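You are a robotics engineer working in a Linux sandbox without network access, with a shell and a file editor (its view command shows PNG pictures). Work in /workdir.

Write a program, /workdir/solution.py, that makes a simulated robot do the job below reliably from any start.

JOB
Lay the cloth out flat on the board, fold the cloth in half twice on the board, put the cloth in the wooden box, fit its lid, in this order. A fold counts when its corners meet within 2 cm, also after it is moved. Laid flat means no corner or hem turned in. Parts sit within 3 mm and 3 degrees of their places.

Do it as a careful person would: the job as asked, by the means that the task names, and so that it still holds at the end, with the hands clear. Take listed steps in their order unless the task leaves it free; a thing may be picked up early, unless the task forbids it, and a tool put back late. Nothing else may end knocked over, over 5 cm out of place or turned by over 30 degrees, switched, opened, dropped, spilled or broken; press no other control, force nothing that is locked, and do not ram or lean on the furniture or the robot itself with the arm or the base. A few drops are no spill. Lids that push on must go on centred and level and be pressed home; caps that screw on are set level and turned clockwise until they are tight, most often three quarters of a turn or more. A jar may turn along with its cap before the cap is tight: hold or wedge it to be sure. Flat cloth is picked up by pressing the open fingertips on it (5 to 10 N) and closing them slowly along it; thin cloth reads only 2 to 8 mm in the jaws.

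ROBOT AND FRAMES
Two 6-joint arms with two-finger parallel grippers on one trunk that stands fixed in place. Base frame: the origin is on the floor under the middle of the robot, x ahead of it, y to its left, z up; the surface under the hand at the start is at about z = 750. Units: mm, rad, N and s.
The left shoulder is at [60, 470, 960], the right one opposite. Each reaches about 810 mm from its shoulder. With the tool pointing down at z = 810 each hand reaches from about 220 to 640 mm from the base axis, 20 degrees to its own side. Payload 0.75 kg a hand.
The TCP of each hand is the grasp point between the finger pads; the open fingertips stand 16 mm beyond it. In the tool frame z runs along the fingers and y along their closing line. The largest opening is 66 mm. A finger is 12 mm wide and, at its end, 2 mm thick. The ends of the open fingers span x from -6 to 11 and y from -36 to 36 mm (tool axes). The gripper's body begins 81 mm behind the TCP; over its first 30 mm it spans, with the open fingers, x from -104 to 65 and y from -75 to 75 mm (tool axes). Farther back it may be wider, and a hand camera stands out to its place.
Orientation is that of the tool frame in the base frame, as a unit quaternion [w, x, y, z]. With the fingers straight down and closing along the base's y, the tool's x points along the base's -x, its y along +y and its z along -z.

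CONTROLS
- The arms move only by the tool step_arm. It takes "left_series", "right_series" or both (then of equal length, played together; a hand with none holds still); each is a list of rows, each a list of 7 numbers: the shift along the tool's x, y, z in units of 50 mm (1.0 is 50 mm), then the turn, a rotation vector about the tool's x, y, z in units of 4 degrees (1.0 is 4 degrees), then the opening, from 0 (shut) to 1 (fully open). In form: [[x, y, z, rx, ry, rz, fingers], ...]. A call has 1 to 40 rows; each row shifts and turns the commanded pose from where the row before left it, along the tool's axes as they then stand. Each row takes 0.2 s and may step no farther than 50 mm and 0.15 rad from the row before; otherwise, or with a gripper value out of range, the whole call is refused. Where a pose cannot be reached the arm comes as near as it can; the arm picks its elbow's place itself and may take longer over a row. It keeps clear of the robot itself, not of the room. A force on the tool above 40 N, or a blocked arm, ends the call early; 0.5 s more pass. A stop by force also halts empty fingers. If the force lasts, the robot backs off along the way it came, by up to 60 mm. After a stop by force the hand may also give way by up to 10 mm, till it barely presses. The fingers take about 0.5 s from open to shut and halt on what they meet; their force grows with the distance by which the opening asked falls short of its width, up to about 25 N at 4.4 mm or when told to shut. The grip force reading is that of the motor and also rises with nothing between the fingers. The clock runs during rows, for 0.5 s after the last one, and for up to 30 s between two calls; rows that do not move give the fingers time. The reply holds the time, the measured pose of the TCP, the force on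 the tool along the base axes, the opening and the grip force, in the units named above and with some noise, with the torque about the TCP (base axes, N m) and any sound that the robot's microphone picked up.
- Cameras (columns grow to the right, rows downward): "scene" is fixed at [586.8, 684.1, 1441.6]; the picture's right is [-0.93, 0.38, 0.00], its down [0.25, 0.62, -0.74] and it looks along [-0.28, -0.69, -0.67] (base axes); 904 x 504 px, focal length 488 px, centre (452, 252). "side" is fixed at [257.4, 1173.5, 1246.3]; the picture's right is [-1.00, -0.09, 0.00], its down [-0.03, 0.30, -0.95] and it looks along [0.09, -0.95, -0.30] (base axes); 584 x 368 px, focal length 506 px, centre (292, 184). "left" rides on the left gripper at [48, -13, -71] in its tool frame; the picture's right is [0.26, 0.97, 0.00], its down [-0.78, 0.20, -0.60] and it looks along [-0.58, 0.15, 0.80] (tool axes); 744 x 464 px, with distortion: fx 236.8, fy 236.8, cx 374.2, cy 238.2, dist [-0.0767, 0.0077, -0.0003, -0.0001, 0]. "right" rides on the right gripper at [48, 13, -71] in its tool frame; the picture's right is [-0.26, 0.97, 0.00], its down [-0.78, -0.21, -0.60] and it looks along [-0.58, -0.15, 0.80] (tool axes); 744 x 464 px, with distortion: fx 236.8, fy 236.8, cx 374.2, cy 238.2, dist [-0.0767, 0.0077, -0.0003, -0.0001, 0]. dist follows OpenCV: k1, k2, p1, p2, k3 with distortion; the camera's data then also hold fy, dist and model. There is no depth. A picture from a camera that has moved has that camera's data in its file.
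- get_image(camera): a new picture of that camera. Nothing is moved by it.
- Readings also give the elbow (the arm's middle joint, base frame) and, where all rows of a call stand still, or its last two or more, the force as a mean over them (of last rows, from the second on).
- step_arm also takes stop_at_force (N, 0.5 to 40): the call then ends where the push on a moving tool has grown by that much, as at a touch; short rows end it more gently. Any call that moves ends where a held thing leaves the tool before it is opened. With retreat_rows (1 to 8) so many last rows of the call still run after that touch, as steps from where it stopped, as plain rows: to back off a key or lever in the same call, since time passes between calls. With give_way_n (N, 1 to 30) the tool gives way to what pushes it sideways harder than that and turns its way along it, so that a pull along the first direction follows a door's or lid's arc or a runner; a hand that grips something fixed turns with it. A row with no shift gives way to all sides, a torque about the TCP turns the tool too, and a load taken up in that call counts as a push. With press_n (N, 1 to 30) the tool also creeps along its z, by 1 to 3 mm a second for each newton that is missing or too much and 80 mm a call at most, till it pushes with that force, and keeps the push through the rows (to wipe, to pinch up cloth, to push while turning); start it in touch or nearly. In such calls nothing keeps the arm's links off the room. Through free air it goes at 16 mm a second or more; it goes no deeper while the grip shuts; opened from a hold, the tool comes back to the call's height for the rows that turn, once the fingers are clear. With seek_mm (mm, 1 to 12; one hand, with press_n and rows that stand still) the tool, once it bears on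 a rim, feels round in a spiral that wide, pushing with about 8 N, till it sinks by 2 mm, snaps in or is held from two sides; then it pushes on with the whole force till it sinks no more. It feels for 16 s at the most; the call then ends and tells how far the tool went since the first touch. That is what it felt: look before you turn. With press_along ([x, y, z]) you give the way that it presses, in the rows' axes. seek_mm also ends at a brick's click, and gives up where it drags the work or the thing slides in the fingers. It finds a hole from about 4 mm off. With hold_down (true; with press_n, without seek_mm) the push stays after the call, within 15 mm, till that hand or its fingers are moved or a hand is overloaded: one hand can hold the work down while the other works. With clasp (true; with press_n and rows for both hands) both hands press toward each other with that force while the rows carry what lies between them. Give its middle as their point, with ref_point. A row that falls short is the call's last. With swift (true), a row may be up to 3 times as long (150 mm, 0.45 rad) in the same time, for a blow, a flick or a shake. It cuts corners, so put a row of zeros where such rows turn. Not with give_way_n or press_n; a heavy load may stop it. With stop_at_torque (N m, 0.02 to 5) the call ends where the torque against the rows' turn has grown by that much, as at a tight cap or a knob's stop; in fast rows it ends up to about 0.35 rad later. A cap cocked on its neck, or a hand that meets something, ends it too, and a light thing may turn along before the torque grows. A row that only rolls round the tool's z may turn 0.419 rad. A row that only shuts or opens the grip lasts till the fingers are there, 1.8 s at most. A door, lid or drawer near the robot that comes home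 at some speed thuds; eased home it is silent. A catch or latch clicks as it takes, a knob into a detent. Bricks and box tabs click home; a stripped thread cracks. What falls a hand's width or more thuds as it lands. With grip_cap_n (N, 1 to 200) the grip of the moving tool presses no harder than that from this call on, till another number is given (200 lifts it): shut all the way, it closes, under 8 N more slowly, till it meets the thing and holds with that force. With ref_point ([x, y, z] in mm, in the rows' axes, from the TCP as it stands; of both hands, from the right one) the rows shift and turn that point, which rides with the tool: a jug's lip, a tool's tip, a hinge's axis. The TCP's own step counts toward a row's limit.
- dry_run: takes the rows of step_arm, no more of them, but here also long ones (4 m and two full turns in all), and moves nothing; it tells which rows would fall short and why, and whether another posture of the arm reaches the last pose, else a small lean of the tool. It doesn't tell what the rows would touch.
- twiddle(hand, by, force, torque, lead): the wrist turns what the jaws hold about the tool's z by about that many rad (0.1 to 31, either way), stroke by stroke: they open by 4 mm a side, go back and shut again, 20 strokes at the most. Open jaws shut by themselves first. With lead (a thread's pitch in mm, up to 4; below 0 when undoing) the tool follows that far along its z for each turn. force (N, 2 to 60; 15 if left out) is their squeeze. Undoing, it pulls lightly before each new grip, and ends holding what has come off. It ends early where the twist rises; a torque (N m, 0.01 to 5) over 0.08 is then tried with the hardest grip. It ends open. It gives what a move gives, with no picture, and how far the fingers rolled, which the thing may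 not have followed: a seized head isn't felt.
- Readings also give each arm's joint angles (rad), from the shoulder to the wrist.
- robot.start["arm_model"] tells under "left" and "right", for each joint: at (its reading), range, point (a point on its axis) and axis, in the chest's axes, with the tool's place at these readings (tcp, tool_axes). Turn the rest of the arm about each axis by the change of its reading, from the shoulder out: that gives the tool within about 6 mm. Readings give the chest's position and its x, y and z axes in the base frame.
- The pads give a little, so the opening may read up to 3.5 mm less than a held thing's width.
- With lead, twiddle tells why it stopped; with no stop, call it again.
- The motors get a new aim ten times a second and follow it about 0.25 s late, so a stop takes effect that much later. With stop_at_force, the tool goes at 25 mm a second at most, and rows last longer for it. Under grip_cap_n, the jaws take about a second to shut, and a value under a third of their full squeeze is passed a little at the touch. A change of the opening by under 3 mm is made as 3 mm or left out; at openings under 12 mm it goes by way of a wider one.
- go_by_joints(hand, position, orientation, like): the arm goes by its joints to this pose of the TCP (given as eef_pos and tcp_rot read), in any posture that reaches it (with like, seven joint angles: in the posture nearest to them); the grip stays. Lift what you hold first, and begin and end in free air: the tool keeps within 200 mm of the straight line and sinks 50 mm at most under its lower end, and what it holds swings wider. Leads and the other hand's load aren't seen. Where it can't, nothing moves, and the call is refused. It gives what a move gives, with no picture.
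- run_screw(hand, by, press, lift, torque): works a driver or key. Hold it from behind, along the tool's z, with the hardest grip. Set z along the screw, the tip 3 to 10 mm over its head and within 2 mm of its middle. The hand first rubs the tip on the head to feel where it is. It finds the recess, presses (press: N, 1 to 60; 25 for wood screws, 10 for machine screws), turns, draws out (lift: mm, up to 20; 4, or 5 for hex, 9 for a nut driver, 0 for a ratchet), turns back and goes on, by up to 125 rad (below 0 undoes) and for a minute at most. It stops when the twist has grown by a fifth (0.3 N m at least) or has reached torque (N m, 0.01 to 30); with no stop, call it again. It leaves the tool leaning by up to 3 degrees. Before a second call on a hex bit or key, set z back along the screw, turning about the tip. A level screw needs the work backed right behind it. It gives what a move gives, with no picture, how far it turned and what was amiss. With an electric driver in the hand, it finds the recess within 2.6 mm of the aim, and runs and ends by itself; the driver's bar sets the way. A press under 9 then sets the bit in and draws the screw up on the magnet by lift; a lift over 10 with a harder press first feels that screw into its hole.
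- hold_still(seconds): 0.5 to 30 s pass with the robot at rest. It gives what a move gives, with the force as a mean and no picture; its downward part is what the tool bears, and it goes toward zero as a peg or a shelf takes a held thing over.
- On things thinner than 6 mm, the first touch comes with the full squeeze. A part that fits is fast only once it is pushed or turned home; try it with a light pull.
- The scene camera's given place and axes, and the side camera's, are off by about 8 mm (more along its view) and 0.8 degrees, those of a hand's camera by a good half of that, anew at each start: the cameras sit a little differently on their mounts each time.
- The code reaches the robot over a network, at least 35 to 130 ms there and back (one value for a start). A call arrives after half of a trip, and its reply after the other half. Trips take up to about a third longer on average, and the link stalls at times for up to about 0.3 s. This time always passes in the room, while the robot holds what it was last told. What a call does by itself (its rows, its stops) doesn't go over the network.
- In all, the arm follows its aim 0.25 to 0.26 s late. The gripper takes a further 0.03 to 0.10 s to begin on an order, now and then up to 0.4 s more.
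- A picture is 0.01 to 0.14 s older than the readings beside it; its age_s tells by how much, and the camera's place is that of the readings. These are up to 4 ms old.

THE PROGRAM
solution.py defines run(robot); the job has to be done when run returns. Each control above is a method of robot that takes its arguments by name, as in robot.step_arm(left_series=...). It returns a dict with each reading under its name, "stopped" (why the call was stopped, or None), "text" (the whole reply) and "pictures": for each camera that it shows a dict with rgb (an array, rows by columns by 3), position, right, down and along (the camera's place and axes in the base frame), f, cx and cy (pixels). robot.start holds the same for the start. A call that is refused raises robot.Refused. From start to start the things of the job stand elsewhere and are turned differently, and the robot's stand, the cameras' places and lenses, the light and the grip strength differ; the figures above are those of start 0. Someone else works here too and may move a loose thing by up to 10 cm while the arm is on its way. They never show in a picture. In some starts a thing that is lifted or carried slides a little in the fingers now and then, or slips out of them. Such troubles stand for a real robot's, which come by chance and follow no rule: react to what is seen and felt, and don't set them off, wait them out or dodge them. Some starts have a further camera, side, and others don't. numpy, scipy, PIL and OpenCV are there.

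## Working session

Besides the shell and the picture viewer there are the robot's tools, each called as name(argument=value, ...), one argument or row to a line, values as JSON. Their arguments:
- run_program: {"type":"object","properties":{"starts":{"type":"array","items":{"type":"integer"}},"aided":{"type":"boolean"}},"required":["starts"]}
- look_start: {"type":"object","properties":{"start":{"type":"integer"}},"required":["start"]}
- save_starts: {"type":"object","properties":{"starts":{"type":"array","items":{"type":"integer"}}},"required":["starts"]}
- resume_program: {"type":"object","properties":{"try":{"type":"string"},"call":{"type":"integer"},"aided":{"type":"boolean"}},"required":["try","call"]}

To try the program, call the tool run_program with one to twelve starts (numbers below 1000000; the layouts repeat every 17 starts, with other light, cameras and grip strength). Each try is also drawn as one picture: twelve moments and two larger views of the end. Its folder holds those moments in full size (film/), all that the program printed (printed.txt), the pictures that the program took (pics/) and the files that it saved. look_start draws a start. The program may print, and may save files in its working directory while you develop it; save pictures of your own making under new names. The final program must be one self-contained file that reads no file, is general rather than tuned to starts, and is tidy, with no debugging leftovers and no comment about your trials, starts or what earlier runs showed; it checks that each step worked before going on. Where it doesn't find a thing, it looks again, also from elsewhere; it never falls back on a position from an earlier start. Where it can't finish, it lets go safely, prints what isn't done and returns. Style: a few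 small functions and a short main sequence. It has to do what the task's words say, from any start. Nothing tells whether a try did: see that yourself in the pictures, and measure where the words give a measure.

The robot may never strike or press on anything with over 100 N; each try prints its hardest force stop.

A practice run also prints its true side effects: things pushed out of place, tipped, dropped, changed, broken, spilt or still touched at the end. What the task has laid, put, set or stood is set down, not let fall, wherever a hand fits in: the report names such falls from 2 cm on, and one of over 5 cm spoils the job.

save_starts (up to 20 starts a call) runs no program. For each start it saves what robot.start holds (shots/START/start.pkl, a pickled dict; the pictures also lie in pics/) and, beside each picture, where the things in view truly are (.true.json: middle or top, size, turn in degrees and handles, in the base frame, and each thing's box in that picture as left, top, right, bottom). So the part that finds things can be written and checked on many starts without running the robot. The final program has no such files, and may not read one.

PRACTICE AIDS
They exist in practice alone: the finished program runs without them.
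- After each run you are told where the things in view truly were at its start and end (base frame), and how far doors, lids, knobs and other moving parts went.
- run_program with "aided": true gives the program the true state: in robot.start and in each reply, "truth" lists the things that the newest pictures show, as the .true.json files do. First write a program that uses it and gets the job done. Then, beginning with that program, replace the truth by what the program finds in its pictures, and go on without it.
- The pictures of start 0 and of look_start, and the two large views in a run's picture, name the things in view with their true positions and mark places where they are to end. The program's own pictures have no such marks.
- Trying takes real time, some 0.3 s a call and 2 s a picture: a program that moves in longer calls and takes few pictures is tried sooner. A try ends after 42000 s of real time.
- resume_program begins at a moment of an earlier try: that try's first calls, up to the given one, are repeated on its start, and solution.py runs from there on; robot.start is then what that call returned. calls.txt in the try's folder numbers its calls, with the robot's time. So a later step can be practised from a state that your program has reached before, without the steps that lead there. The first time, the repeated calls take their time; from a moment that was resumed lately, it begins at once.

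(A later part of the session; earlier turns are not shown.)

```bash
cd /workdir && cat src/a_head.py src/b_arm.py
```

```text
"""Spread a cloth on the board, fold it twice, put it in the wooden box and fit the lid.

Lengths are in mm and angles in rad, in the base frame. A hand's pose is the point between
its fingertips and the tool's rotation matrix.
"""
from collections import namedtuple
from contextlib import contextmanager, suppress
from itertools import combinations, permutations, product, zip_longest

import cv2
import numpy as np
from scipy import ndimage
from scipy.optimize import least_squares
from scipy.spatial.transform import Rotation
from scipy.special import expit

BOARD, BOARD_HEIGHT = 420.0, 6.0
CLOTH, NEARLY_OPEN = 315.0, .78
BOX, BOX_HEIGHT, BOX_DEPTH = 216.0, 45.0, 39.0
LID_HEIGHT, LID_PLATE, KNOB = 14.0, 7.0, 28.0
UPPER_ARM, FOREARM, HAND, FINGER = np.array([59.55, 0.0, 300.0]), 300.0, 215.7, 16.0
X, Y, UP = np.eye(3)
DEG, QUARTER = np.pi / 180, np.pi / 2

Square = namedtuple("Square", "centre yaw")
Corner = namedtuple("Corner", "place inward merit", defaults=(1.0,))
Step = namedtuple("Step", "tip rot opening", defaults=(None, None, None))


class Trouble(Exception):
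    """A step could not be done as planned."""


# ---------------------------------------------------------------- geometry

def turn(vector):
    return cv2.Rodrigues(np.asarray(vector, float))[0]


def turn_between(first, second):
    return Rotation.from_matrix(first.T @ second).as_rotvec()


def length(vectors):
    return np.linalg.norm(vectors, axis=-1)


def mix(first, second, share):
    return first + (second - first) * share


def heading(angle):
    return np.array([np.cos(angle), np.sin(angle), 0.0])


def bearing(vector):
    return np.arctan2(vector[1], vector[0])


def wrap(angle, period=2 * np.pi):
    return (angle + period / 2) % period - period / 2


def place_on(square, ahead, left, up=0.0):
    """A point given from the middle of a square, along its sides."""
    return square.centre + turn(UP * square.yaw) @ np.array([ahead, left, up], float)


def off_centre(square, points):
    """How far points lie from the middle of a square, along whichever of its sides that is farther."""
    return abs((points - square.centre) @ turn(UP * square.yaw))[..., :2].max(-1)


def shifted(steps, shift):
    return {arm: Step(step.tip + shift, step.rot) for arm, step in steps.items()}


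def pointing(yaw, lean=0.0):
    """Fingers down with the camera facing yaw, and the fingertips leant that way."""
    return turn(UP * yaw) @ turn(-Y * lean) @ np.diag([-1.0, 1.0, -1.0])


# ---------------------------------------------------------------- arms

class Arm:
    """Kinematics of one arm, with the errors of its joints, its foot and its camera."""

    SPREAD = np.r_[np.array([1, .5, .5, 3, 3, 4]) * DEG, 6, 4, 3, 6, 6, 6, [.5 * DEG] * 3, .01, 2, 2]
    BODY = np.array([(x, y * side, z) for side in (1, -1) for x, y, z in (
        (0, 40, 0), (0, 68, -80), (-30, 76, -97), (30, 76, -97), (-104, 25, -100), (68, 25, -90))])

    def __init__(self, name, reading):
        self.name, self.side = name, 1 if name == "left" else -1
        self.shoulder = np.array([60.0, 470.0 * self.side, 960.0])
        self.error = np.zeros(len(self.SPREAD))
        self.read(reading)
        self.aim, self.opening = None, 1.0
        self.goal = Step(*self.pose())
        picture = reading["pictures"][name]
        self.mount = (self.goal.rot.T @ (picture["position"] - self.goal.tip),
                      self.goal.rot.T @ camera_axes(picture))

    def read(self, reading):
        self.joints = np.delete(reading[self.name + "_joint angles"], 2)
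        self.joints[[0, 3, 5]] *= -self.side
        self.planned = self.joints
        self.width = reading[self.name + "_width"]
        self.squeeze = reading[self.name + "_grasp_force"]

    @property
    def holding(self):
        return self.opening == 0 and self.width > .7

    def forward(self, q):
        upper = turn(UP * q[0]) @ turn(Y * q[1])
        fore = upper @ turn(Y * (q[2] - QUARTER))
        rot = fore @ turn(X * q[3]) @ turn(Y * q[4]) @ turn(X * q[5]) @ turn(Y * QUARTER)
        return self.shoulder + upper @ UPPER_ARM + fore[:, 0] * FOREARM + rot[:, 2] * HAND, rot

    def pose(self, joints=None):
        """The true pose at these joint readings."""
        tip, rot = self.forward((self.joints if joints is None else joints) + self.error[:6])
        return tip + self.error[6:9], rot

    def solve(self, tip, rot):
        """The joint readings at a true pose; NaN where it is too far."""
        wrist = tip - self.error[6:9] - rot[:, 2] * HAND - self.shoulder
        out, far, upper = length(wrist[:2]), length(wrist), length(UPPER_ARM)
        if far > upper + FOREARM:
            return np.full(6, np.nan)
        lean = np.arctan2(out, wrist[2])
        lean -= np.arccos((upper ** 2 + far ** 2 - FOREARM ** 2) / (2 * upper * far))
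        dip = np.arctan2(upper * np.cos(lean) - wrist[2], out - upper * np.sin(lean))
        lean -= np.arctan2(UPPER_ARM[0], UPPER_ARM[2])
        m = (turn(UP * bearing(wrist)) @ turn(Y * dip)).T @ rot @ turn(-Y * QUARTER)
        return np.array([bearing(wrist), lean, dip - lean + QUARTER, np.arctan2(m[1, 0], -m[2, 0]),
                         np.arccos(m[0, 0]), np.arctan2(m[0, 1], m[0, 2])]) - self.error[:6]

    def reaches(self, tip, rot):
        """Whether the joints allow a pose and the hand keeps off the robot's base plate."""
        q = self.solve(tip, rot)
        body = tip + self.BODY @ rot.T
        over_plate = (body[:, 0] < 178) & (abs(body[:, 1]) < 660) & (body[:, 2] < 852)
        return bool(q[1] < 1.19 and .55 < q[2] < 2.9 and abs(q[3]) < 2.9 and .25 < q[4] < 2.12
                    and abs(q[5]) < 2.95 and not over_plate.any())

    def step_to(self, tip, rot, opening=None, back=0.0):
        """A step to this pose, or back from it along the fingers, which lean as far as the arm's reach asks."""
        axis = heading(bearing(tip - self.shoulder) - QUARTER)
        for angle in sorted(np.arange(-30, 76, 3) * DEG, key=abs):
            leant = turn(axis * angle) @ rot
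            if self.reaches(tip - leant[:, 2] * back, leant):
                return Step(tip - leant[:, 2] * back, leant, opening)
        raise Trouble(f"the {self.name} hand does not reach {np.round(tip)}")

    def level_step(self, tip, yaw, opening, slack=0, least=0):
        """A step to tip with both fingertips level, facing within slack degrees of yaw; or None."""
        leans = range(least or -36, 46, 3)
        for lean, off in sorted(product(leans, range(-slack, slack + 1, 10)),
                                key=lambda choice: abs(choice[0] - 5) + abs(choice[1])):
            rot = pointing(yaw + off * DEG, lean * DEG)
            if all(self.reaches(tip + UP * up, rot) for up in (-8, 60)):
                return Step(tip, rot, opening)
        return None

    @staticmethod
    def lag(joints, motion):
        """How far friction and weight keep the joints behind their aim in a motion."""
        forward = np.array([.15, -.1 - .5 * joints[1], .13, .2, .13, .2])
        backward = -np.array([.15, 1.34 + 1.3 * joints[1], .9, .2, .35, .2])
        return mix(backward, forward, np.clip(.5 + motion / (.3 * DEG), 0, 1)) * DEG

    def rows(self, aims):
        """The rows of step_arm that lead through these joint angles."""
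        poses = [self.forward(aim) for aim in aims]
        return np.array([[*(b - a - (b_rot - a_rot)[:, 2] * FINGER) @ a_rot / 50,
                          *turn_between(a_rot, b_rot) / (4 * DEG), self.opening]
                         for (a, a_rot), (b, b_rot) in zip(poses, poses[1:])])

    def rows_needed(self, step, speed):
        if step.tip is None:
            return 1
        rows = self.rows(np.linspace(self.planned, self.solve(step.tip, step.rot), 7))
        return int(6 * max(length(rows[:, :3]).max() * 250 / speed, length(rows[:, 3:6]).max() / 1.9) + 1.6)

    def rows_to(self, step, count):
        """Make a step the new goal. Gives its rows, which take up the lag as early as they can."""
        opening, aims = self.opening, [self.aim] * (count + 1)
        self.opening = opening if step.opening is None else step.opening
        if step.tip is not None:
            start, self.planned, self.goal = self.planned, self.solve(step.tip, step.rot), step
            lags = self.aim - start, self.lag(self.planned, self.planned - start)
            for ramp in range(1, count + 1):
                aims = np.linspace(start, self.planned, count + 1)
                aims += mix(*lags, np.minimum(np.arange(count + 1) / ramp, 1)[:, None])
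                if (length(self.rows(aims)[:, :6].reshape(-1, 2, 3)) < (1, 2.14)).all():
                    break
        self.aim, rows = aims[-1], self.rows(aims)
        rows[:, 6] = np.linspace(opening, self.opening, count + 1)[1:]
        return rows.tolist()

    def view(self, picture, joints=None):
        """A picture of this hand's camera, placed where the camera truly is."""
        tip, rot = self.pose(joints)
        place, axes = self.mount
        place = place + self.error[9:12]
        edges = [np.cross(Y, 12 * X - place)]
        edges += [np.cross([24, 0, 60], [8, 29 * side, 0] - place) * side for side in (1, -1)]
        return View(picture, tip + rot @ place, rot @ turn(self.error[12:15]) @ axes, self.error[15:],
                    rot @ np.transpose(edges))
```

```bash
cd /workdir && cat src/c_view.py src/d_rig.py src/e_sight.py
```

```text
# ---------------------------------------------------------------- pictures

def camera_axes(picture):
    axes = np.column_stack([picture[key] for key in ("right", "down", "along")])
    return Rotation.from_matrix(axes).as_matrix()


def developed(picture):
    return dict(picture, smooth=cv2.GaussianBlur(picture["rgb"].astype(np.float32), (0, 0), .7) + 4)


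def warmth(colours):
    """Clearly positive on wood and on the board, clearly negative on the blue table."""
    return np.log(colours[..., 0] / colours[..., 2])


class View:
    """A picture with the place, axes and lens of its camera."""

    def __init__(self, picture, place, axes, lens_error=(0, 0, 0), fingers=-np.outer(UP, [1, 1, 1])):
        self.image, self.place, self.axes, self.fingers = picture["smooth"], place, axes, fingers
        self.focal = np.array([picture["f"], picture.get("fy", picture["f"])]) * (1 + lens_error[0])
        self.middle = np.array([picture["cx"], picture["cy"]]) - .5 + lens_error[1:]
        self.distortion = np.array(picture.get("dist", np.zeros(5)), float)

    def pixels(self, points):
        seen = (points - self.place) @ self.axes
        x, y = np.moveaxis(seen[..., :2] / np.maximum(seen[..., 2:], 1.0), -1, 0)
        k1, k2, p1, p2, k3 = self.distortion
        r2 = np.minimum(x * x + y * y, 9)
        scale = 1 + r2 * (k1 + r2 * (k2 + r2 * k3)) + 2 * (p1 * y + p2 * x) * (r2 < 9)
        return np.stack([x * scale + p2 * r2, y * scale + p1 * r2], -1) * self.focal + self.middle

    def colours(self, pixels):
        """Colours at a 2-D array of pixels; black outside the picture."""
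        pixels = np.clip(pixels, -9, 4000).astype(np.float32)
        return cv2.remap(self.image, pixels, None, cv2.INTER_LINEAR, borderValue=(4, 4, 4))

    def shows(self, points):
        """Whether points are in the picture, and before the open fingers or between them."""
        pixels = self.pixels(points)
        inside = (pixels > 2) & (pixels < np.array(self.image.shape[1::-1]) - 3)
        free = (points - self.place) @ self.fingers > 0
        return inside.all(-1) & (free[..., 0] | free[..., 1:].all(-1))


def slab_outline(square, size, height, eye):
    """Points on the outline of a square slab as seen from eye, and the outline's direction there."""
    points, ways = [], []
    for out in (heading(square.yaw + k * QUARTER) for k in range(4)):
        middle, way = square.centre + out * size / 2, np.cross(UP, out)
        middle = middle - UP * height * ((eye - middle) @ out > 0)
        points += [middle + way * size * share for share in np.linspace(-.46, .46, 24)]
        ways += [way] * 24
    return np.array(points), np.array(ways)


def find_edges(view, points, ways, reach):
    """Where brown first gives way to blue across an expected outline: found, pixels, normals."""
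    pixels = view.pixels(points)
    along = view.pixels(points + ways) - pixels
    normals = along[:, ::-1] * [-1, 1] / (length(along)[:, None] + 1e-9)
    offsets = np.arange(-reach - 3, reach + 3.1, .5)
    colours = view.colours(pixels[:, None] + offsets[:, None] * normals[:, None])
    warm, tint = warmth(colours), colours[..., 0] - colours[..., 2]
    crossing = (warm[:, :-12] > .3) & (warm[:, 12:] < -.17)
    crossing &= np.arange(crossing.shape[1]) < crossing.argmax(1)[:, None] + 12
    fall = (tint[:, 4:-8] - tint[:, 8:-4]) * crossing
    first = fall.argmax(1)
    profile = np.take_along_axis(tint, first[:, None] + np.arange(13), 1)
    brown = np.clip((profile - profile[:, -1:]) / (profile[:, :1] - profile[:, -1:] + 1e-6), 0, 1)
    shift = offsets[first] + (brown.sum(1) - .5) / 2
    return fall.max(1) > 3, pixels + shift[:, None] * normals, normals


def fit_outlines(model, size, reaches, extra=lambda: ()):
    """Fit the size unknowns of model, which gives (view, points, ways) for each picture.

    The unknowns are in units of their expected spread. Gives them and the edge points that agree.
    """
    def misses(x):
        return np.concatenate([((view.pixels(points) - pixels) * normals).sum(1)[found]
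                               for (view, points, _), (found, pixels, normals) in zip(model(x), edges)])

    def cost(x):
        miss = misses(x) * 8 / reach
        return np.r_[np.sign(miss) * np.sqrt(np.log1p(miss ** 2)), extra(), x]

    x = np.zeros(size)
    for reach in reaches:
        edges = [find_edges(*outline, reach) for outline in model(x)]
        x = least_squares(cost, x, max_nfev=12).x
    return x, int((abs(misses(x)) < 1.5).sum())


def ground(centre, yaw, half, pitch):
    """A level grid of points; its first index runs along yaw and its second to the left of that."""
    line = np.arange(-half, half + 1, pitch, dtype=float)
    return centre + line[:, None, None] * heading(yaw) + line[:, None] * heading(yaw + QUARTER)


def find_square(view, around, half, size, allowed=lambda points: True):
    """The square of this size that is most brown within and most blue around, and its score."""
    best, inner = (-np.inf, None), int(size / 5) | 1
    for yaw in np.arange(0, 90, 3) * DEG:
        points = ground(around, yaw, half, 5)
        colours = view.colours(view.pixels(points))
        brown = (warmth(colours) > .3) & (colours[..., 0] > 1.12 * colours[..., 1]) & allowed(points)
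        blue = (warmth(colours) < -.17).astype(float)
        rim = [ndimage.uniform_filter(blue, n) * n * n for n in (inner + 6, inner)]
        score = ndimage.uniform_filter(brown - blue, inner) + .5 * (rim[0] - rim[1]) / (12 * inner + 36)
        if score.max() > best[0]:
            best = score.max(), Square(points.reshape(-1, 3)[score.argmax()], yaw)
    return best


def fingertip_pixels(views, expected):
    """The inner end of each open finger: the peak of what stays colourless in all these pictures."""
    colour = np.mean([np.ptp(view.image, axis=2) for view in views], 0)
    parts = ndimage.label(colour < .45 * np.median(colour[:150]))[0]
    across = (expected[1] - expected[0]) / length(expected[1] - expected[0])
    found = []
    for (column, row), inward in zip(expected.astype(int) - 45, (across, -across)):
        window = parts[row:row + 90, column:column + 90]
        finger = np.argwhere(window == np.bincount(window.ravel(), minlength=2)[1:].argmax() + 1)[:, ::-1]
        if not len(finger):
            return None
        found.append(finger[(finger @ (across[::-1] * [1, -1] + .7 * inward)).argmax()] + (column, row))
    return np.array(found)


# ---------------------------------------------------------------- moving

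class Rig:
    """The robot: moves both arms together and takes pictures."""

    def __init__(self, robot):
        self.robot = robot
        self.arms = self.left, self.right = [Arm(name, robot.start) for name in ("left", "right")]
        self.scene_error, self.board = np.zeros(6), None

    def picture(self, camera):
        return developed(self.robot.get_image(camera=camera)["pictures"][camera])

    def scene(self, picture=None):
        picture = picture or self.picture("scene")
        return View(picture, picture["position"] + self.scene_error[:3],
                    turn(self.scene_error[3:]) @ camera_axes(picture))

    def look(self, arm):
        return arm.view(self.picture(arm.name))

    def read(self, reading):
        for arm in (self.left, self.right):
            arm.read(reading)
        return reading["stopped"] or ("a hand fell short" if "out of reach" in reading["text"] else None)

    def anchor(self, arm):
        """Rows count from the commanded pose: make that the pose at which the hand stands."""
        arm.aim = arm.joints + arm.lag(arm.joints, 0)
        tip, rot = arm.forward(arm.aim)
        like = np.insert(arm.aim * np.where([1, 0, 0, 1, 0, 1], -arm.side, 1), 2, 0)
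        try:
            self.read(self.robot.go_by_joints(
                hand=arm.name, position=(tip - rot[:, 2] * FINGER).tolist(), like=like.tolist(),
                orientation=np.roll(Rotation.from_matrix(rot).as_quat(), 1).tolist()))
        except self.robot.Refused as refusal:
            print("going on from the pose as read:", refusal)

    def move(self, paths, speed=220.0, tries=3, **options):
        """Take each hand along its steps, all in time with each other."""
        loaded = [arm for arm in paths if arm.holding and all(not step.opening for step in paths[arm])]
        for arm, steps in paths.items():
            if any(step.tip is not None and np.isnan(arm.solve(*step[:2])).any() for step in steps):
                raise Trouble(f"the way is out of the {arm.name} hand's reach")
            if arm.aim is None:
                self.anchor(arm)
        rows = {arm: [] for arm in paths}
        for steps in zip_longest(*paths.values(), fillvalue=Step()):
            count = max(arm.rows_needed(step, speed) for arm, step in zip(paths, steps))
            for arm, step in zip(paths, steps):
                rows[arm] += arm.rows_to(step, count)
        for first in range(0, len(rows[arm]), 40):
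            series = {arm.name + "_series": rows[arm][first:first + 40] for arm in paths}
            stopped = self.read(self.robot.step_arm(**series, **options))
            if stopped:
                break
        if stopped or "press_n" in options:
            for arm in paths:
                arm.aim, arm.goal = None, Step(*arm.pose())
        if not all(arm.holding for arm in loaded):
            raise Trouble("a hand lost its hold")
        if stopped:
            # The stop for a lost load also comes when only a loose layer of cloth leaves the fingers.
            if tries == 1 or not ("left the tool" in stopped or "fell short" in stopped):
                raise Trouble(stopped)
            passed = np.argmin([length(step.tip - arm.goal.tip) for step in paths[arm] if step.tip is not None] or 0)
            self.move({arm: steps[passed:] for arm, steps in paths.items()}, speed, tries - 1)

    def carry(self, *targets, speed=200.0, **options):
        """Take the hands through these targets as if a bar joined them."""
        arms = list(targets[0])
        paths = {arm: [] for arm in arms}
        for start, end in zip([{arm: arm.goal for arm in arms}, *targets], targets):
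            tips = np.array([[target[arm].tip for arm in arms] for target in (start, end)])
            middles = tips.mean(1)
            spokes = tips - middles[:, None]
            swing = wrap(bearing(spokes[1, 0]) - bearing(spokes[0, 0]))
            turns = {arm: turn_between(start[arm].rot, end[arm].rot) for arm in arms}
            count = max(*length(tips[1] - tips[0]) / 60, *length(list(turns.values())) / .35)
            for share in np.linspace(0, 1, int(count) + 2)[1:]:
                for arm, first, last in zip(arms, *spokes):
                    spoke = turn(UP * swing * share) @ mix(first, turn(-UP * swing) @ last, share)
                    rot = start[arm].rot @ turn(turns[arm] * share)
                    paths[arm].append(arm.step_to(mix(*middles, share) + spoke, rot))
        self.move(paths, speed, **options)

    def press(self, holds, force, openings, slides=None, **options):
        """Press down while the fingers go through these openings. Till they are shut, each row slides the hand."""
        series = {arm.name + "_series": [
            [*(slides[arm] @ hold.rot / 50 if slides and opening else (0, 0, 0)), 0, 0, 0,
             min(opening, hold.opening or 1)] for opening in openings] for arm, hold in holds.items()}
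        along = -np.mean([arm.pose()[1][2] for arm in holds], 0)
        stopped = self.read(self.robot.step_arm(**series, press_n=force, press_along=along.tolist(), **options))
        for arm, rows in zip(holds, series.values()):
            arm.aim, arm.goal, arm.opening = None, Step(*arm.pose()), rows[-1][6]
        return stopped

    def feel_board(self, arms):
        """Correct the height of hands whose fingertips are pressed on the board."""
        for arm in arms:
            if off_centre(self.board, arm.goal.tip) < BOARD / 2 - 20:
                arm.error[8] += np.clip(self.board.centre[2] + 1.5 - arm.goal.tip[2], -5, 5) / 2

    def rise(self, arm):
        """A step straight up, clear of what stands on the table."""
        return arm.step_to(arm.goal.tip + UP * max(self.board.centre[2] + 120 - arm.goal.tip[2], 0), arm.goal.rot)

    def park(self, arms):
        """Take these hands out of the way, each to its own side."""
        if arms:
            self.move({arm: [self.rise(arm), arm.step_to(arm.shoulder + [300, 60 * arm.side, 70], pointing(0))]
                       for arm in arms})

    def grip(self, arms, opening):
        self.move({arm: [Step(opening=opening)] for arm in arms})


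def calibrate(rig):
    """Find the board, and fit the errors of the arms and cameras to its edges seen from many sides."""
    scene = rig.picture("scene")
    score, rough = find_square(rig.scene(scene), np.array([400.0, -150.0, 746.0]), 850, BOARD)
    if score < .7:
        raise Trouble("the board is not in view")
    rough = Square(rough.centre, wrap(rough.yaw + 20 * DEG, QUARTER) - 20 * DEG)
    rig.arms = [arm for arm in rig.arms if length(rough.centre - arm.shoulder) < 900]
    shots = []
    for ahead, out, up, yaw, lean in ((-60, 230, 260, 30, -10), (-90, 190, 150, -10, -5), (0, 330, 230, 85, 5),
                                      (90, 270, 190, 130, 5), (40, 200, 290, 80, -5)):
        rig.move({arm: [arm.step_to(place_on(rough, ahead, out * arm.side, up),
                                    pointing(rough.yaw - yaw * DEG * arm.side, lean * DEG), 1.0), Step(), Step()]
                  for arm in rig.arms})
        shots += [(arm, rig.picture(arm.name), arm.joints) for arm in rig.arms]

    def finger_ends(arm):
        picture, joints = next(shot[1:] for shot in shots if shot[0] is arm)
        tip, rot = arm.pose(joints)
        return arm.view(picture, joints).pixels(tip + np.array([[8, -33.4, 0], [8, 33.4, 0]]) @ rot.T)

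    def finger_misses():
        return 2 * np.ravel([finger_ends(arm) - seen for arm, seen in ends.items() if seen is not None])

    def model(x):
        rig.board = Square(rough.centre + x[:3] * 25, rough.yaw + x[3] * 3 * DEG)
        rig.scene_error = x[4:10] * np.repeat([10, .8 * DEG], 3)
        for arm, error in zip(rig.arms, x[10:].reshape(len(rig.arms), -1)):
            arm.error = error * Arm.SPREAD
        views = [rig.scene(scene)] + [arm.view(picture, joints) for arm, picture, joints in shots]
        return [(view, *slab_outline(rig.board, BOARD, BOARD_HEIGHT, view.place)) for view in views]

    ends = {arm: fingertip_pixels([arm.view(*shot[1:]) for shot in shots if shot[0] is arm], finger_ends(arm))
            for arm in rig.arms}
    x, agreeing = fit_outlines(model, 10 + len(Arm.SPREAD) * len(rig.arms), (45, 25, 10, 4), finger_misses)
    model(x)
    if agreeing < 25 * len(shots):
        raise Trouble("the cameras do not agree on the board")


# ---------------------------------------------------------------- seeing the cloth

class Cloth:
    """The cloth as seen from above: a level grid with its footprint."""

    PITCH = 2.0

    def __init__(self, views, around, board, half=300):
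        self.points = ground(np.r_[around[:2], board.centre[2] + 2], 0, half, self.PITCH)
        shown = np.array([view.shows(self.points) for view in views])
        colours = np.array([view.colours(view.pixels(self.points)) for view in views])
        pale = np.array([self.pale(view, seen, board) for view, seen in zip(views, colours)])
        allowed = (self.points[..., 0] > 150) | (abs(self.points[..., 1]) > 680)
        allowed &= (abs((self.points - board.centre) @ turn(UP * board.yaw)) < (280, 590, 9)).all(-1)
        parts = ndimage.label(ndimage.binary_opening(
            (pale | ~shown).all(0) & pale.any(0) & allowed, np.ones((3, 3))))[0]
        largest = parts == np.bincount(parts.ravel(), minlength=2)[1:].argmax() + 1
        self.mask = ndimage.binary_fill_holes(ndimage.binary_closing(largest, np.ones((3, 3))))
        self.whole = ndimage.binary_erosion(shown.any(0), iterations=3)[self.mask].all()
        self.cells = self.points[self.mask]
        self.share = len(self.cells) * (self.PITCH / CLOTH) ** 2
        self.roomy = (self.points - board.centre) @ heading(board.yaw + QUARTER) > 10 - BOARD / 2
        self.raised = pale.any(0) & ~pale.all(0) & shown.all(0)

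    @staticmethod
    def pale(view, colours, board):
        """Which colours are neither blue like the table nor as dark or as yellow as the board."""
        brown = view.colours(view.pixels(ground(*board, BOARD / 2 - 6, 6)))
        brown = brown[(warmth(brown) > .33) & (brown[..., 0] > np.maximum(1.17 * brown[..., 1], 70))]
        _, board_green, board_blue = np.median(brown, 0) if len(brown) > 200 else (130, 100, 75)
        green, blue = colours[..., 1], colours[..., 2]
        warm = warmth(colours) > -.12
        bright = blue > np.maximum(1.25 * board_blue, .58 * ndimage.maximum_filter(blue * warm, 7))
        return ndimage.binary_closing(warm & bright & (green / blue < .96 * board_green / board_blue))

    def at(self, layer, points):
        cells = (np.asarray(points) - self.points[0, 0])[..., :2] / self.PITCH
        return ndimage.map_coordinates(layer.astype(float), np.moveaxis(cells, -1, 0), order=1)

    def corner(self, first, second):
        """Where the edges meet that face these two ways."""
        inner = self.cells[(self.cells @ (first + second)).argmax()] - 32 * (first + second)
        steps, band = np.arange(.5, 60)[:, None, None], np.arange(-20, 21, 4)[:, None]
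        return inner + sum(way * np.median(self.at(self.mask, inner + steps * way + band * other).sum(0))
                           for way, other in permutations((first, second)))

    def frame(self, near):
        """The rectangle around the cloth: its middle, its yaw nearest to near, and its two sizes."""
        middle, sizes, angle = cv2.minAreaRect(self.cells[:, :2].astype(np.float32))
        quarters = round((near - angle * DEG) / QUARTER)
        return np.r_[middle, self.cells[0, 2]], angle * DEG + quarters * QUARTER, np.roll(sizes, quarters)

    def outer_corners(self, near):
        """The corners of the cloth as a rectangle: far left, near left, near right and far right."""
        way, across, _ = turn(UP * self.frame(near)[1]).T
        return np.array([self.corner(way * out, across * side) for out, side in ((1, 1), (-1, 1), (-1, -1), (1, -1))])

    def tips(self):
        """The tips of the outline, likeliest first. The cloth's own corners are sharp, low and far out."""
        def around(layer, radius):
            disc = length(ground(np.zeros(3), 0, radius, self.PITCH)) < radius
            return cv2.filter2D(layer.astype(float), -1, disc / disc.sum())

        blunt = np.where(self.mask, around(self.mask, 30), 1)
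        odds = 6.7 - 26 * blunt - 6 * around(self.raised, 36) + length(self.points - self.cells.mean(0)) / 65
        peaks = (odds == ndimage.maximum_filter(odds, 25)) & (blunt < .45) & self.roomy
        return sorted((Corner(place, bearing(self.cells[length(self.cells - place) < 45].mean(0) - place), chance)
                       for place, chance in zip(self.points[peaks], expit(odds[peaks]))), key=lambda tip: -tip.merit)

    def square_corners(self):
        """The places where the outline is most like a right angle, the best first."""
        line = np.arange(-21, 70, self.PITCH)
        wedge, found = np.float32(np.minimum.outer(line, line) > 0), []
        for yaw in np.arange(0, 360, 4) * DEG:
            points = ground(self.cells.mean(0), yaw, 300, self.PITCH)
            misfit = cv2.matchTemplate(np.float32(self.at(self.mask, points)), wedge, cv2.TM_SQDIFF) / wedge.size
            found += [Corner(points[i + 10:i + 12, j + 10:j + 12].mean((0, 1)), yaw + QUARTER / 2, 1 - misfit[i, j])
                      for i, j in np.argwhere((misfit == ndimage.minimum_filter(misfit, 31)) & (misfit < .07))]
        found.sort(key=lambda corner: -corner.merit)
        return [corner for k, corner in enumerate(found)
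                if all(length(corner.place - better.place) > 50 for better in found[:k])]


def lookout(arm, centre, scale=1.0):
    """A pose from which this hand's camera sees the surroundings of centre, clear of the fingers."""
    for back, off in product(range(190, 600, 50), (90, 75, 60, 45)):
        yaw, lean = -arm.side * off * DEG, np.arctan2(back + 160, 440) - 22 * DEG
        tip = centre + (UP * 370 - heading(yaw) * back) * scale
        rot = pointing(yaw, lean) @ turn(UP * arm.side * 10 * DEG)
        if arm.reaches(tip, rot):
            return Step(tip, rot, 1.0)
    raise Trouble(f"the {arm.name} hand cannot look at {np.round(centre)}")


def survey(rig, centre):
    """Lift the hands and take a picture of centre with each of them."""
    if any(arm.holding for arm in rig.arms):
        let_go(rig)
    rig.move({arm: [rig.rise(arm), lookout(arm, centre), Step()] for arm in rig.arms})
    return [rig.look(arm) for arm in rig.arms]


def find_cloth(rig, expected):
    """Look for the cloth where it is expected, then all along the table."""
    for centre in (expected, *(place_on(rig.board, 0, left) for left in (0, 360, -250))):
        for _ in range(2):
            cloth = Cloth(survey(rig, centre), centre, rig.board)
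            if cloth.share < .07:
                break
            if cloth.whole:
                return cloth
            centre = cloth.cells.mean(0)
        else:
            return cloth
    raise Trouble("the cloth is not in view")
```

```bash
cd /workdir && cat src/f_cloth.py
```

```text
# ---------------------------------------------------------------- spreading the cloth

def work_place(rig, ahead=32, aside=28):
    """A place at most so far from the middle of the board, drawn toward where both hands reach best."""
    toward = (np.array([420.0, 0, 0]) - rig.board.centre) @ turn(UP * rig.board.yaw)
    return place_on(rig.board, np.clip(toward[0], -ahead, ahead), np.clip(toward[1], -aside, aside))


def open_place(rig):
    """A place for the open cloth where the hands have room on both sides of it."""
    return np.array([400.0, max(rig.board.centre[1] + 65, 0), rig.board.centre[2]])


def apart(holds):
    """Whether two hands at these poses keep off each other."""
    (first, first_rot, _), (second, second_rot, _) = holds.values()
    way = heading(bearing(second - first))
    body = np.vstack([Arm.BODY, [(side * 45, 0, -HAND) for side in (1, -1)]])
    return (body @ first_rot.T @ way).max() - (body @ second_rot.T @ way).min() + 20 < length(second - first)


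def pinch(rig, holds, force=7, slides=None):
    """Press the open fingertips down and close them slowly on the cloth. Gives where they were pressed."""
    if not all(holds.values()):
        raise Trouble("the cloth is out of reach")
    rig.park([arm for arm in rig.arms if arm not in holds and not arm.holding])
    rig.move({arm: [arm.step_to(hold.tip + UP * 110, *hold[1:])] for arm, hold in holds.items()}, tries=1)
    pressed = {}
    for tilt in (0, 1.5 * DEG, -1.5 * DEG):
        rig.move({arm: [Step(hold.tip + UP * up, hold.rot @ turn(X * tilt)) for up in (50, 20, 7)]
                  for arm, hold in holds.items()}, 130)
        rig.press(holds, force, [1.0] * 8)
        rig.feel_board(holds)
        pressed.update({arm: Step(arm.goal.tip, hold.rot) for arm, hold in holds.items()})
        widest = max(hold.opening for hold in holds.values())
        stopped = rig.press(holds, force, [*np.arange(widest - .06, .17, -.06), 0.0, 0.0], slides, grip_cap_n=22)
        for squeeze in (23, 24):
            if stopped or min(arm.squeeze for arm in holds) < 12:
                stopped = rig.press(holds, min(force, 8), [0.0] * 3, grip_cap_n=squeeze)
        holds = {arm: Step(*hold[:2], min(hold.opening + .12, 1)) for arm, hold in holds.items() if not arm.holding}
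        if not holds:
            return pressed
        rig.move({arm: [arm.step_to(arm.goal.tip + UP * 30, hold.rot), Step(opening=hold.opening)]
                  for arm, hold in holds.items()})
    raise Trouble("the fingers did not catch the cloth")


def unpinch(rig, holds, slides=None):
    """Open the fingers while they press down, which draws the pinched ridge flat."""
    rig.press(holds, 3, [0.0] * 6 + [*np.linspace(.2, .6, 7)], slides)


def let_go(rig):
    """Lower what hangs in the hands to the board, and open them."""
    loaded = {arm: arm.goal for arm in rig.arms if arm.holding}
    if any(step.tip[2] > rig.board.centre[2] + 65 for step in loaded.values()):
        middle = np.mean([step.tip for step in loaded.values()], 0)
        ends = {arm: Step(work_place(rig) + np.clip(step.tip - middle, -140, 140) * (X + Y), step.rot)
                for arm, step in loaded.items()}
        with suppress(Trouble):
            rig.park([arm for arm in rig.arms if arm not in loaded])
            rig.carry({arm: rig.rise(arm) for arm in loaded}, shifted(ends, UP * 150), shifted(ends, UP * 20))
    rig.grip(rig.arms, 1.0)


def slide_cloth(rig, start, goal):
    """Press on the cloth with both hands, and slide it from the middle and yaw of start to those of goal."""
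    def ends(share, up):
        lead, yaw = min(share * 2.5, 1), mix(start.yaw, goal.yaw, share)
        return {arm: Step(start.centre + shift * lead + turn(UP * yaw) @ [0, arm.side * (108 + 10 * lead), up],
                          pointing(yaw + facing, lean * DEG))
                for arm, facing, lean in zip(rig.arms, (0, QUARTER), (20, 5))}

    shift = goal.centre - start.centre
    shift += shift * min(18 / length(shift), 1)
    rig.move({arm: [arm.step_to(*step[:2], 1.0)] for arm, step in ends(0, 110).items()})
    rig.carry(ends(0, 16), speed=130)
    rig.press(ends(0, 0), 6, [1.0] * 10)
    rig.carry(*(ends(share, 2) for share in (.2, .4, .6, .8, 1)), speed=60, press_n=6)


def lay_down(rig, ends, way, drop):
    """Trail the hanging cloth onto the board along way, till the hands are at ends."""
    path = [shifted(ends, (UP * up - way * back) * drop) for back, up in (
        (1.2, 1.1), (1.18, 1.0), (.97, .88), (.54, .54), (.28, .18), (.17, .04), (0, 0))]
    rig.carry(path[0])
    rig.carry(*path[1:], speed=160)


def tip_hold(arm, tip):
    """A pose with the fingers astride a tip, or as nearly so as the arm reaches; or None."""
    place = tip.place + heading(tip.inward) * 21
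    outward = bearing(place - arm.shoulder)
    facing = outward + wrap(tip.inward - outward, np.pi)
    return arm.level_step(place, facing, 1.0, 20) or arm.level_step(place, facing, .8, 90)


def corner_hold(arm, corner, way):
    """A pose with both fingers on a corner, closing along the hem that runs most nearly this way; or None."""
    other, hem = sorted((heading(corner.inward + sign * QUARTER / 2) for sign in (1, -1)), key=way.dot)
    tip = corner.place + hem * 32 + other * 17
    outward = bearing(tip - arm.shoulder) / 2
    return arm.level_step(tip, outward + wrap(bearing(other) - outward, np.pi), .68, 20)


def turned_hold(arm, hold, tip, angle):
    """A level pose at tip, turned from hold by this angle as far as the wrist allows."""
    yaw = bearing(hold.rot[:, 1]) - QUARTER
    outward = bearing(tip - arm.shoulder)
    yaw = outward + np.clip(wrap(yaw - outward) + wrap(angle), -2.2, 2.2)
    return arm.level_step(tip, yaw, None, 30) or Step(tip, pointing(yaw))


def fetch(rig, place):
    """Bring the cloth from a place on the right back to the board. Gives where it then lies."""
    holds = {rig.right: rig.right.level_step(place, bearing(place - rig.right.shoulder), .7, 40)}
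    pinch(rig, holds, 8)
    rig.carry(shifted(holds, UP * 350))
    let_go(rig)
    return work_place(rig)


def shake_out(rig, cloth):
    """Hang the cloth from the left hand and lay it down lengthwise. Gives where it then lies."""
    hold = next(filter(None, (tip_hold(rig.left, tip) for tip in cloth.tips())), None)
    if not hold:
        return fetch(rig, cloth.cells[length(cloth.cells - work_place(rig)).argsort()[len(cloth.cells) // 10]])
    end = Step(np.array([370.0, -90.0, rig.board.centre[2] + 10]), pointing(-60 * DEG))
    pinch(rig, {rig.left: hold})
    rig.carry({rig.left: Step(hold.tip + UP * 330, hold.rot)})
    lay_down(rig, {rig.left: end}, -Y, 410)
    SAY('DO shake')
    rig.grip([rig.left], 1.0)
    return end.tip + Y * 190


def best_pair(rig, cloth, used):
    """The tips that are likeliest to be the ends of one hem, one for each hand and not both just used."""
    def rating(pair):
        span = length(pair[0].place - pair[1].place)
        again = all(length((used - tip.place)[:, :2]).min() < 65 for tip in pair)
        handy = np.interp(span, (140, 250, 330, 350), (0, 1, 1, .3))
        handy *= abs(pair[0].place - pair[1].place)[1] / span + 3
        return pair[0].merit * pair[1].merit * handy / (1 + 9 * again)

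    for pair in sorted(filter(rating, combinations(cloth.tips(), 2)), key=rating, reverse=True)[:8]:
        for left, right in sorted(permutations(pair), key=lambda order: order[1].place[1]):
            holds = {rig.left: tip_hold(rig.left, left), rig.right: tip_hold(rig.right, right)}
            if left.place[1] > right.place[1] - 80 and all(holds.values()) and apart(holds):
                return {rig.left: left, rig.right: right}
    return None


def draw_taut(rig, holds, span):
    """Draw the hands apart, high over the table, till the cloth holds them back. Gives its length between them."""
    for span in np.arange(min(span - 12, 260), 440, 18):
        rig.carry({arm: Step(open_place(rig) + Y * arm.side * span / 2 + UP * 330, hold.rot)
                   for arm, hold in holds.items()})
        reached = length(rig.left.pose()[0] - rig.right.pose()[0])
        if reached < span - 12:
            break
    return reached - 13


def stretch_out(rig, cloth, pair):
    """Hang the cloth by two tips, draw it taut and lay it down. Gives where it then lies."""
    def ends(span):
        middle = open_place(rig) + way * 137 + Y * max(span / 2 - 190, 0) + UP * 8
        return {arm: turned_hold(arm, hold, middle + Y * arm.side * span / 2,
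                                 bearing(-way - Y * arm.side) - pair[arm].inward) for arm, hold in holds.items()}

    holds = {arm: tip_hold(arm, tip) for arm, tip in pair.items()}
    left, right = (hold.tip for hold in holds.values())
    way = X * np.sign(np.cross(left - right, cloth.cells.mean(0) - right)[2])
    pinch(rig, holds)
    rig.carry(shifted(holds, UP * 200))
    span = draw_taut(rig, ends(CLOTH - 25), length(left - right))
    lay_down(rig, ends(span), way, np.interp(span, (300, 400), (285, 215)))
    SAY('DO stretch', int(span), [arm.width for arm in holds], int(way[0]))
    rig.grip(holds, 1.0)
    return open_place(rig)


def hem_holds(rig, corners):
    """Holds on two of these corners that end one hem, and the length that it lacks; or None."""
    def rating(pair):
        return -sum(corner.merit + .02 * abs(np.cos(corner.inward)) for corner in pair)

    for left, right in sorted(permutations(corners, 2), key=rating):
        hem = left.place - right.place
        way, angles = hem / length(hem), wrap(np.array([right.inward, left.inward + np.pi]) - bearing(hem))
        if 265 < length(hem) < 335 and way[1] > .5 and angles.prod() < 0 and abs(abs(angles) - .8).max() < .45:
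            holds = {rig.left: corner_hold(rig.left, left, -way), rig.right: corner_hold(rig.right, right, way)}
            if all(holds.values()) and apart(holds):
                return holds, CLOTH - length(hem)
    return None


def take_hem(rig, holds, lack, middle):
    """Pinch and lift both ends of a hem. Gives the poses that will hold it stretched across middle."""
    left, right = (hold.tip for hold in holds.values())
    along, across = bearing(left - right), rig.board.yaw + QUARTER
    pinch(rig, holds, slides={arm: -2 * arm.side * heading(along) for arm in holds})
    span = length(rig.left.goal.tip - rig.right.goal.tip) + lack - 6
    SAY('DO hem', [(a.width, rig.robot.nearest(a.goal.tip)[:2]) for a in holds], round(lack), round(span))
    rig.carry(shifted(holds, UP * 200 + (work_place(rig) - mix(left, right, .5)) / 2))
    return {arm: turned_hold(arm, hold, middle + heading(across) * arm.side * span / 2, across - along)
            for arm, hold in holds.items()}


def release_hem(rig, ends):
    """Set the hands down inward, so that the corners trail outward, and draw the hem flat."""
    outward = {arm: arm.side * heading(rig.board.yaw + QUARTER) for arm in ends}
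    rig.move({arm: [Step(end.tip - outward[arm] * inward + UP * up, end.rot) for inward, up in ((-2, 12), (17, 7))]
              for arm, end in ends.items()}, 40)
    rig.robot.both('trailed')
    unpinch(rig, ends, {arm: outward[arm] * 6.8 for arm in ends})


def lay_flat(rig, cloth, holds, lack):
    """Hang the cloth by both ends of a hem and trail it onto the board. Gives where it then lies."""
    left, right = (hold.tip for hold in holds.values())
    way = heading(rig.board.yaw) * np.sign(np.cross(left - right, cloth.cells.mean(0) - right)[2])
    ends = take_hem(rig, holds, lack, work_place(rig) - X * 6 + way * 138)
    lay_down(rig, shifted(ends, UP * 20), way, 275)
    release_hem(rig, ends)
    return work_place(rig)


def comb_hem(rig, cloth, arm, ends):
    """Lift the middle of a side hem, and draw its ends through the nearly shut fingers of the hand on that side."""
    def held(along, up):
        return holder.step_to(middle - out * 22 + way * end * along + UP * up, pointing(bearing(out), 40 * DEG))

    def jaws(along, inside, up, roll, opening):
        rot = pointing(bearing(way * end * along / 330 - out), 54 * DEG)
        rot = rot @ turn(-UP * (90 + (90 - roll) * end) * DEG * arm.side)
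        lower = middle - out * inside + way * end * along + UP * up
        return arm.step_to(lower + rot[:, 1] * np.sign(rot[2, 1]) * opening * 33, rot, opening)

    holder, (middle, yaw, _) = rig.arms[arm is rig.left], cloth.frame(0)
    way, out = heading(yaw), heading(yaw + arm.side * QUARTER)
    middle = middle + out * cloth.at(cloth.mask, middle + np.arange(220)[:, None] * out).sum()
    hold = {holder: holder.level_step(middle - out * 19, bearing(out), .66, 10, 6)}
    pinch(rig, hold)
    SAY('DO comb', arm.name[0], ends, holder.width)
    for end in ends:
        rig.move({holder: [held(0, 58)]})
        rig.move({arm: [jaws(10, -40, up, 50, .8) for up in (100, 25)]})
        rig.move({arm: [jaws(10, -25, 6, 50, .8), Step(), jaws(10, 34, 5, 50, .8)]}, 80)
        rig.move({arm: [jaws(30, 40, 12, 65, .55), jaws(50, 44, 16, 80, .2)], holder: [held(0, 46), held(0, 34)]}, 60)
        rig.move({arm: [Step(opening=.045), Step(), Step()]}, grip_cap_n=200)
        rig.robot.both(('bit', arm.width, arm.squeeze), [arm])
        if arm.squeeze < 8:
            rig.move({holder: [held(-back, 25) for back in (5, 20, 35)],
                      arm: [jaws(along, 46, 14, 90, .045) for along in (80, 120, 155)]}, 60)
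        rig.move({arm: [Step(opening=.5), arm.step_to(arm.goal.tip + out * 86 + UP * 70, arm.goal.rot)]})
    rig.move({holder: [Step(hold[holder].tip + UP * 10, hold[holder].rot)]}, 100)
    unpinch(rig, hold)


def turned_in(cloth):
    """For each outer corner of the open cloth, whether it is blunt or one of its hems is short."""
    corners = cloth.outer_corners(0)
    short = length(corners - np.roll(corners, 1, 0)) < CLOTH - 15
    return (length(cloth.cells - corners[:, None]).min(1) > 9) | short | np.roll(short, -1)


def comb_corners(rig, cloth):
    """Comb out the corners that are turned in. Gives the cloth as it then lies."""
    middle, yaw, _ = cloth.frame(0)
    deep, wide = np.std(cloth.cells @ turn(UP * yaw), 0)[:2] * 12 ** .5
    if wide < min(deep - 8, CLOTH - 13) and off_centre(rig.board, middle) < 55:
        slide_cloth(rig, Square(middle, yaw), Square(work_place(rig), -QUARTER))
        SAY('DO turn', round(deep), round(wide))
        cloth = find_cloth(rig, work_place(rig))
    flawed, (middle, yaw, _) = turned_in(cloth), cloth.frame(0)
    goal = open_place(rig) if flawed[2:].any() else open_place(rig) * (X + UP) + Y * min(middle[1], -5)
    if flawed.any() and (length(goal - middle) > 22 or abs(yaw) > 12 * DEG):
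        slide_cloth(rig, Square(middle, yaw), Square(goal, 0))
        SAY('DO slide', middle.round(), goal.round())
        cloth = find_cloth(rig, goal)
    for arm, far_and_near in ((rig.right, flawed[:1:-1]), (rig.left, flawed[:2])):
        if far_and_near.any():
            with recovering(rig):
                comb_hem(rig, cloth, arm, np.array([1, -1])[far_and_near])
            cloth = find_cloth(rig, goal)
            rig.robot.t and lies_flat(cloth, rig.board)
    return cloth


def lies_flat(cloth, board):
    """Whether the cloth is a full square with four sharp corners, all on the board."""
    corners = cloth.outer_corners(0)
    SAY('flat?', round(cloth.share, 2), *([length(corners - np.roll(corners, 1, 0)).round(), length(cloth.cells - corners[:, None]).min(1).round(), int(off_centre(board, corners).max()), [round(float(1 - c.merit), 3) for c in cloth.square_corners()[:5]]] if cloth.share > .7 else []))
    return cloth.share > .95 and not turned_in(cloth).any() and off_centre(board, corners).max() < BOARD / 2 - 4


def spread(rig):
    """Shake, stretch and comb the cloth till it lies flat on the board."""
    place, used, shares = place_on(rig.board, 0, 300), np.zeros((1, 3)), []
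    for _ in range(P['rounds']):
        with recovering(rig):
            cloth = find_cloth(rig, place)
            if lies_flat(cloth, rig.board):
                return cloth
            if rig.robot.t > P.get('until', 9999): break
            place, shares = cloth.cells.mean(0), [*shares, cloth.share]
            if cloth.share > NEARLY_OPEN:
                cloth = comb_corners(rig, cloth)
            stuck = len(shares) > 4 and max(shares[-3:]) < min(max(shares[:-3]) + .05, NEARLY_OPEN)
            hem, pair = hem_holds(rig, cloth.square_corners()), best_pair(rig, cloth, used)
            if stuck or np.ptp(cloth.cells, axis=0).max() < 240 or not (hem or pair):
                place, shares = shake_out(rig, cloth), []
            else:
                place = lay_flat(rig, cloth, *hem) if hem else stretch_out(rig, cloth, pair)
        used = np.array([arm.goal.tip for arm in rig.arms])
    raise Trouble("the cloth does not come to lie flat")


@contextmanager
def recovering(rig):
    """Report trouble, let go safely and carry on."""
    try:
        yield
    except (Trouble, rig.robot.Refused) as trouble:
        SAY('TROUBLE', [arm.width for arm in rig.arms])
        print(trouble)
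        with suppress(Trouble, rig.robot.Refused):
            let_go(rig)
```

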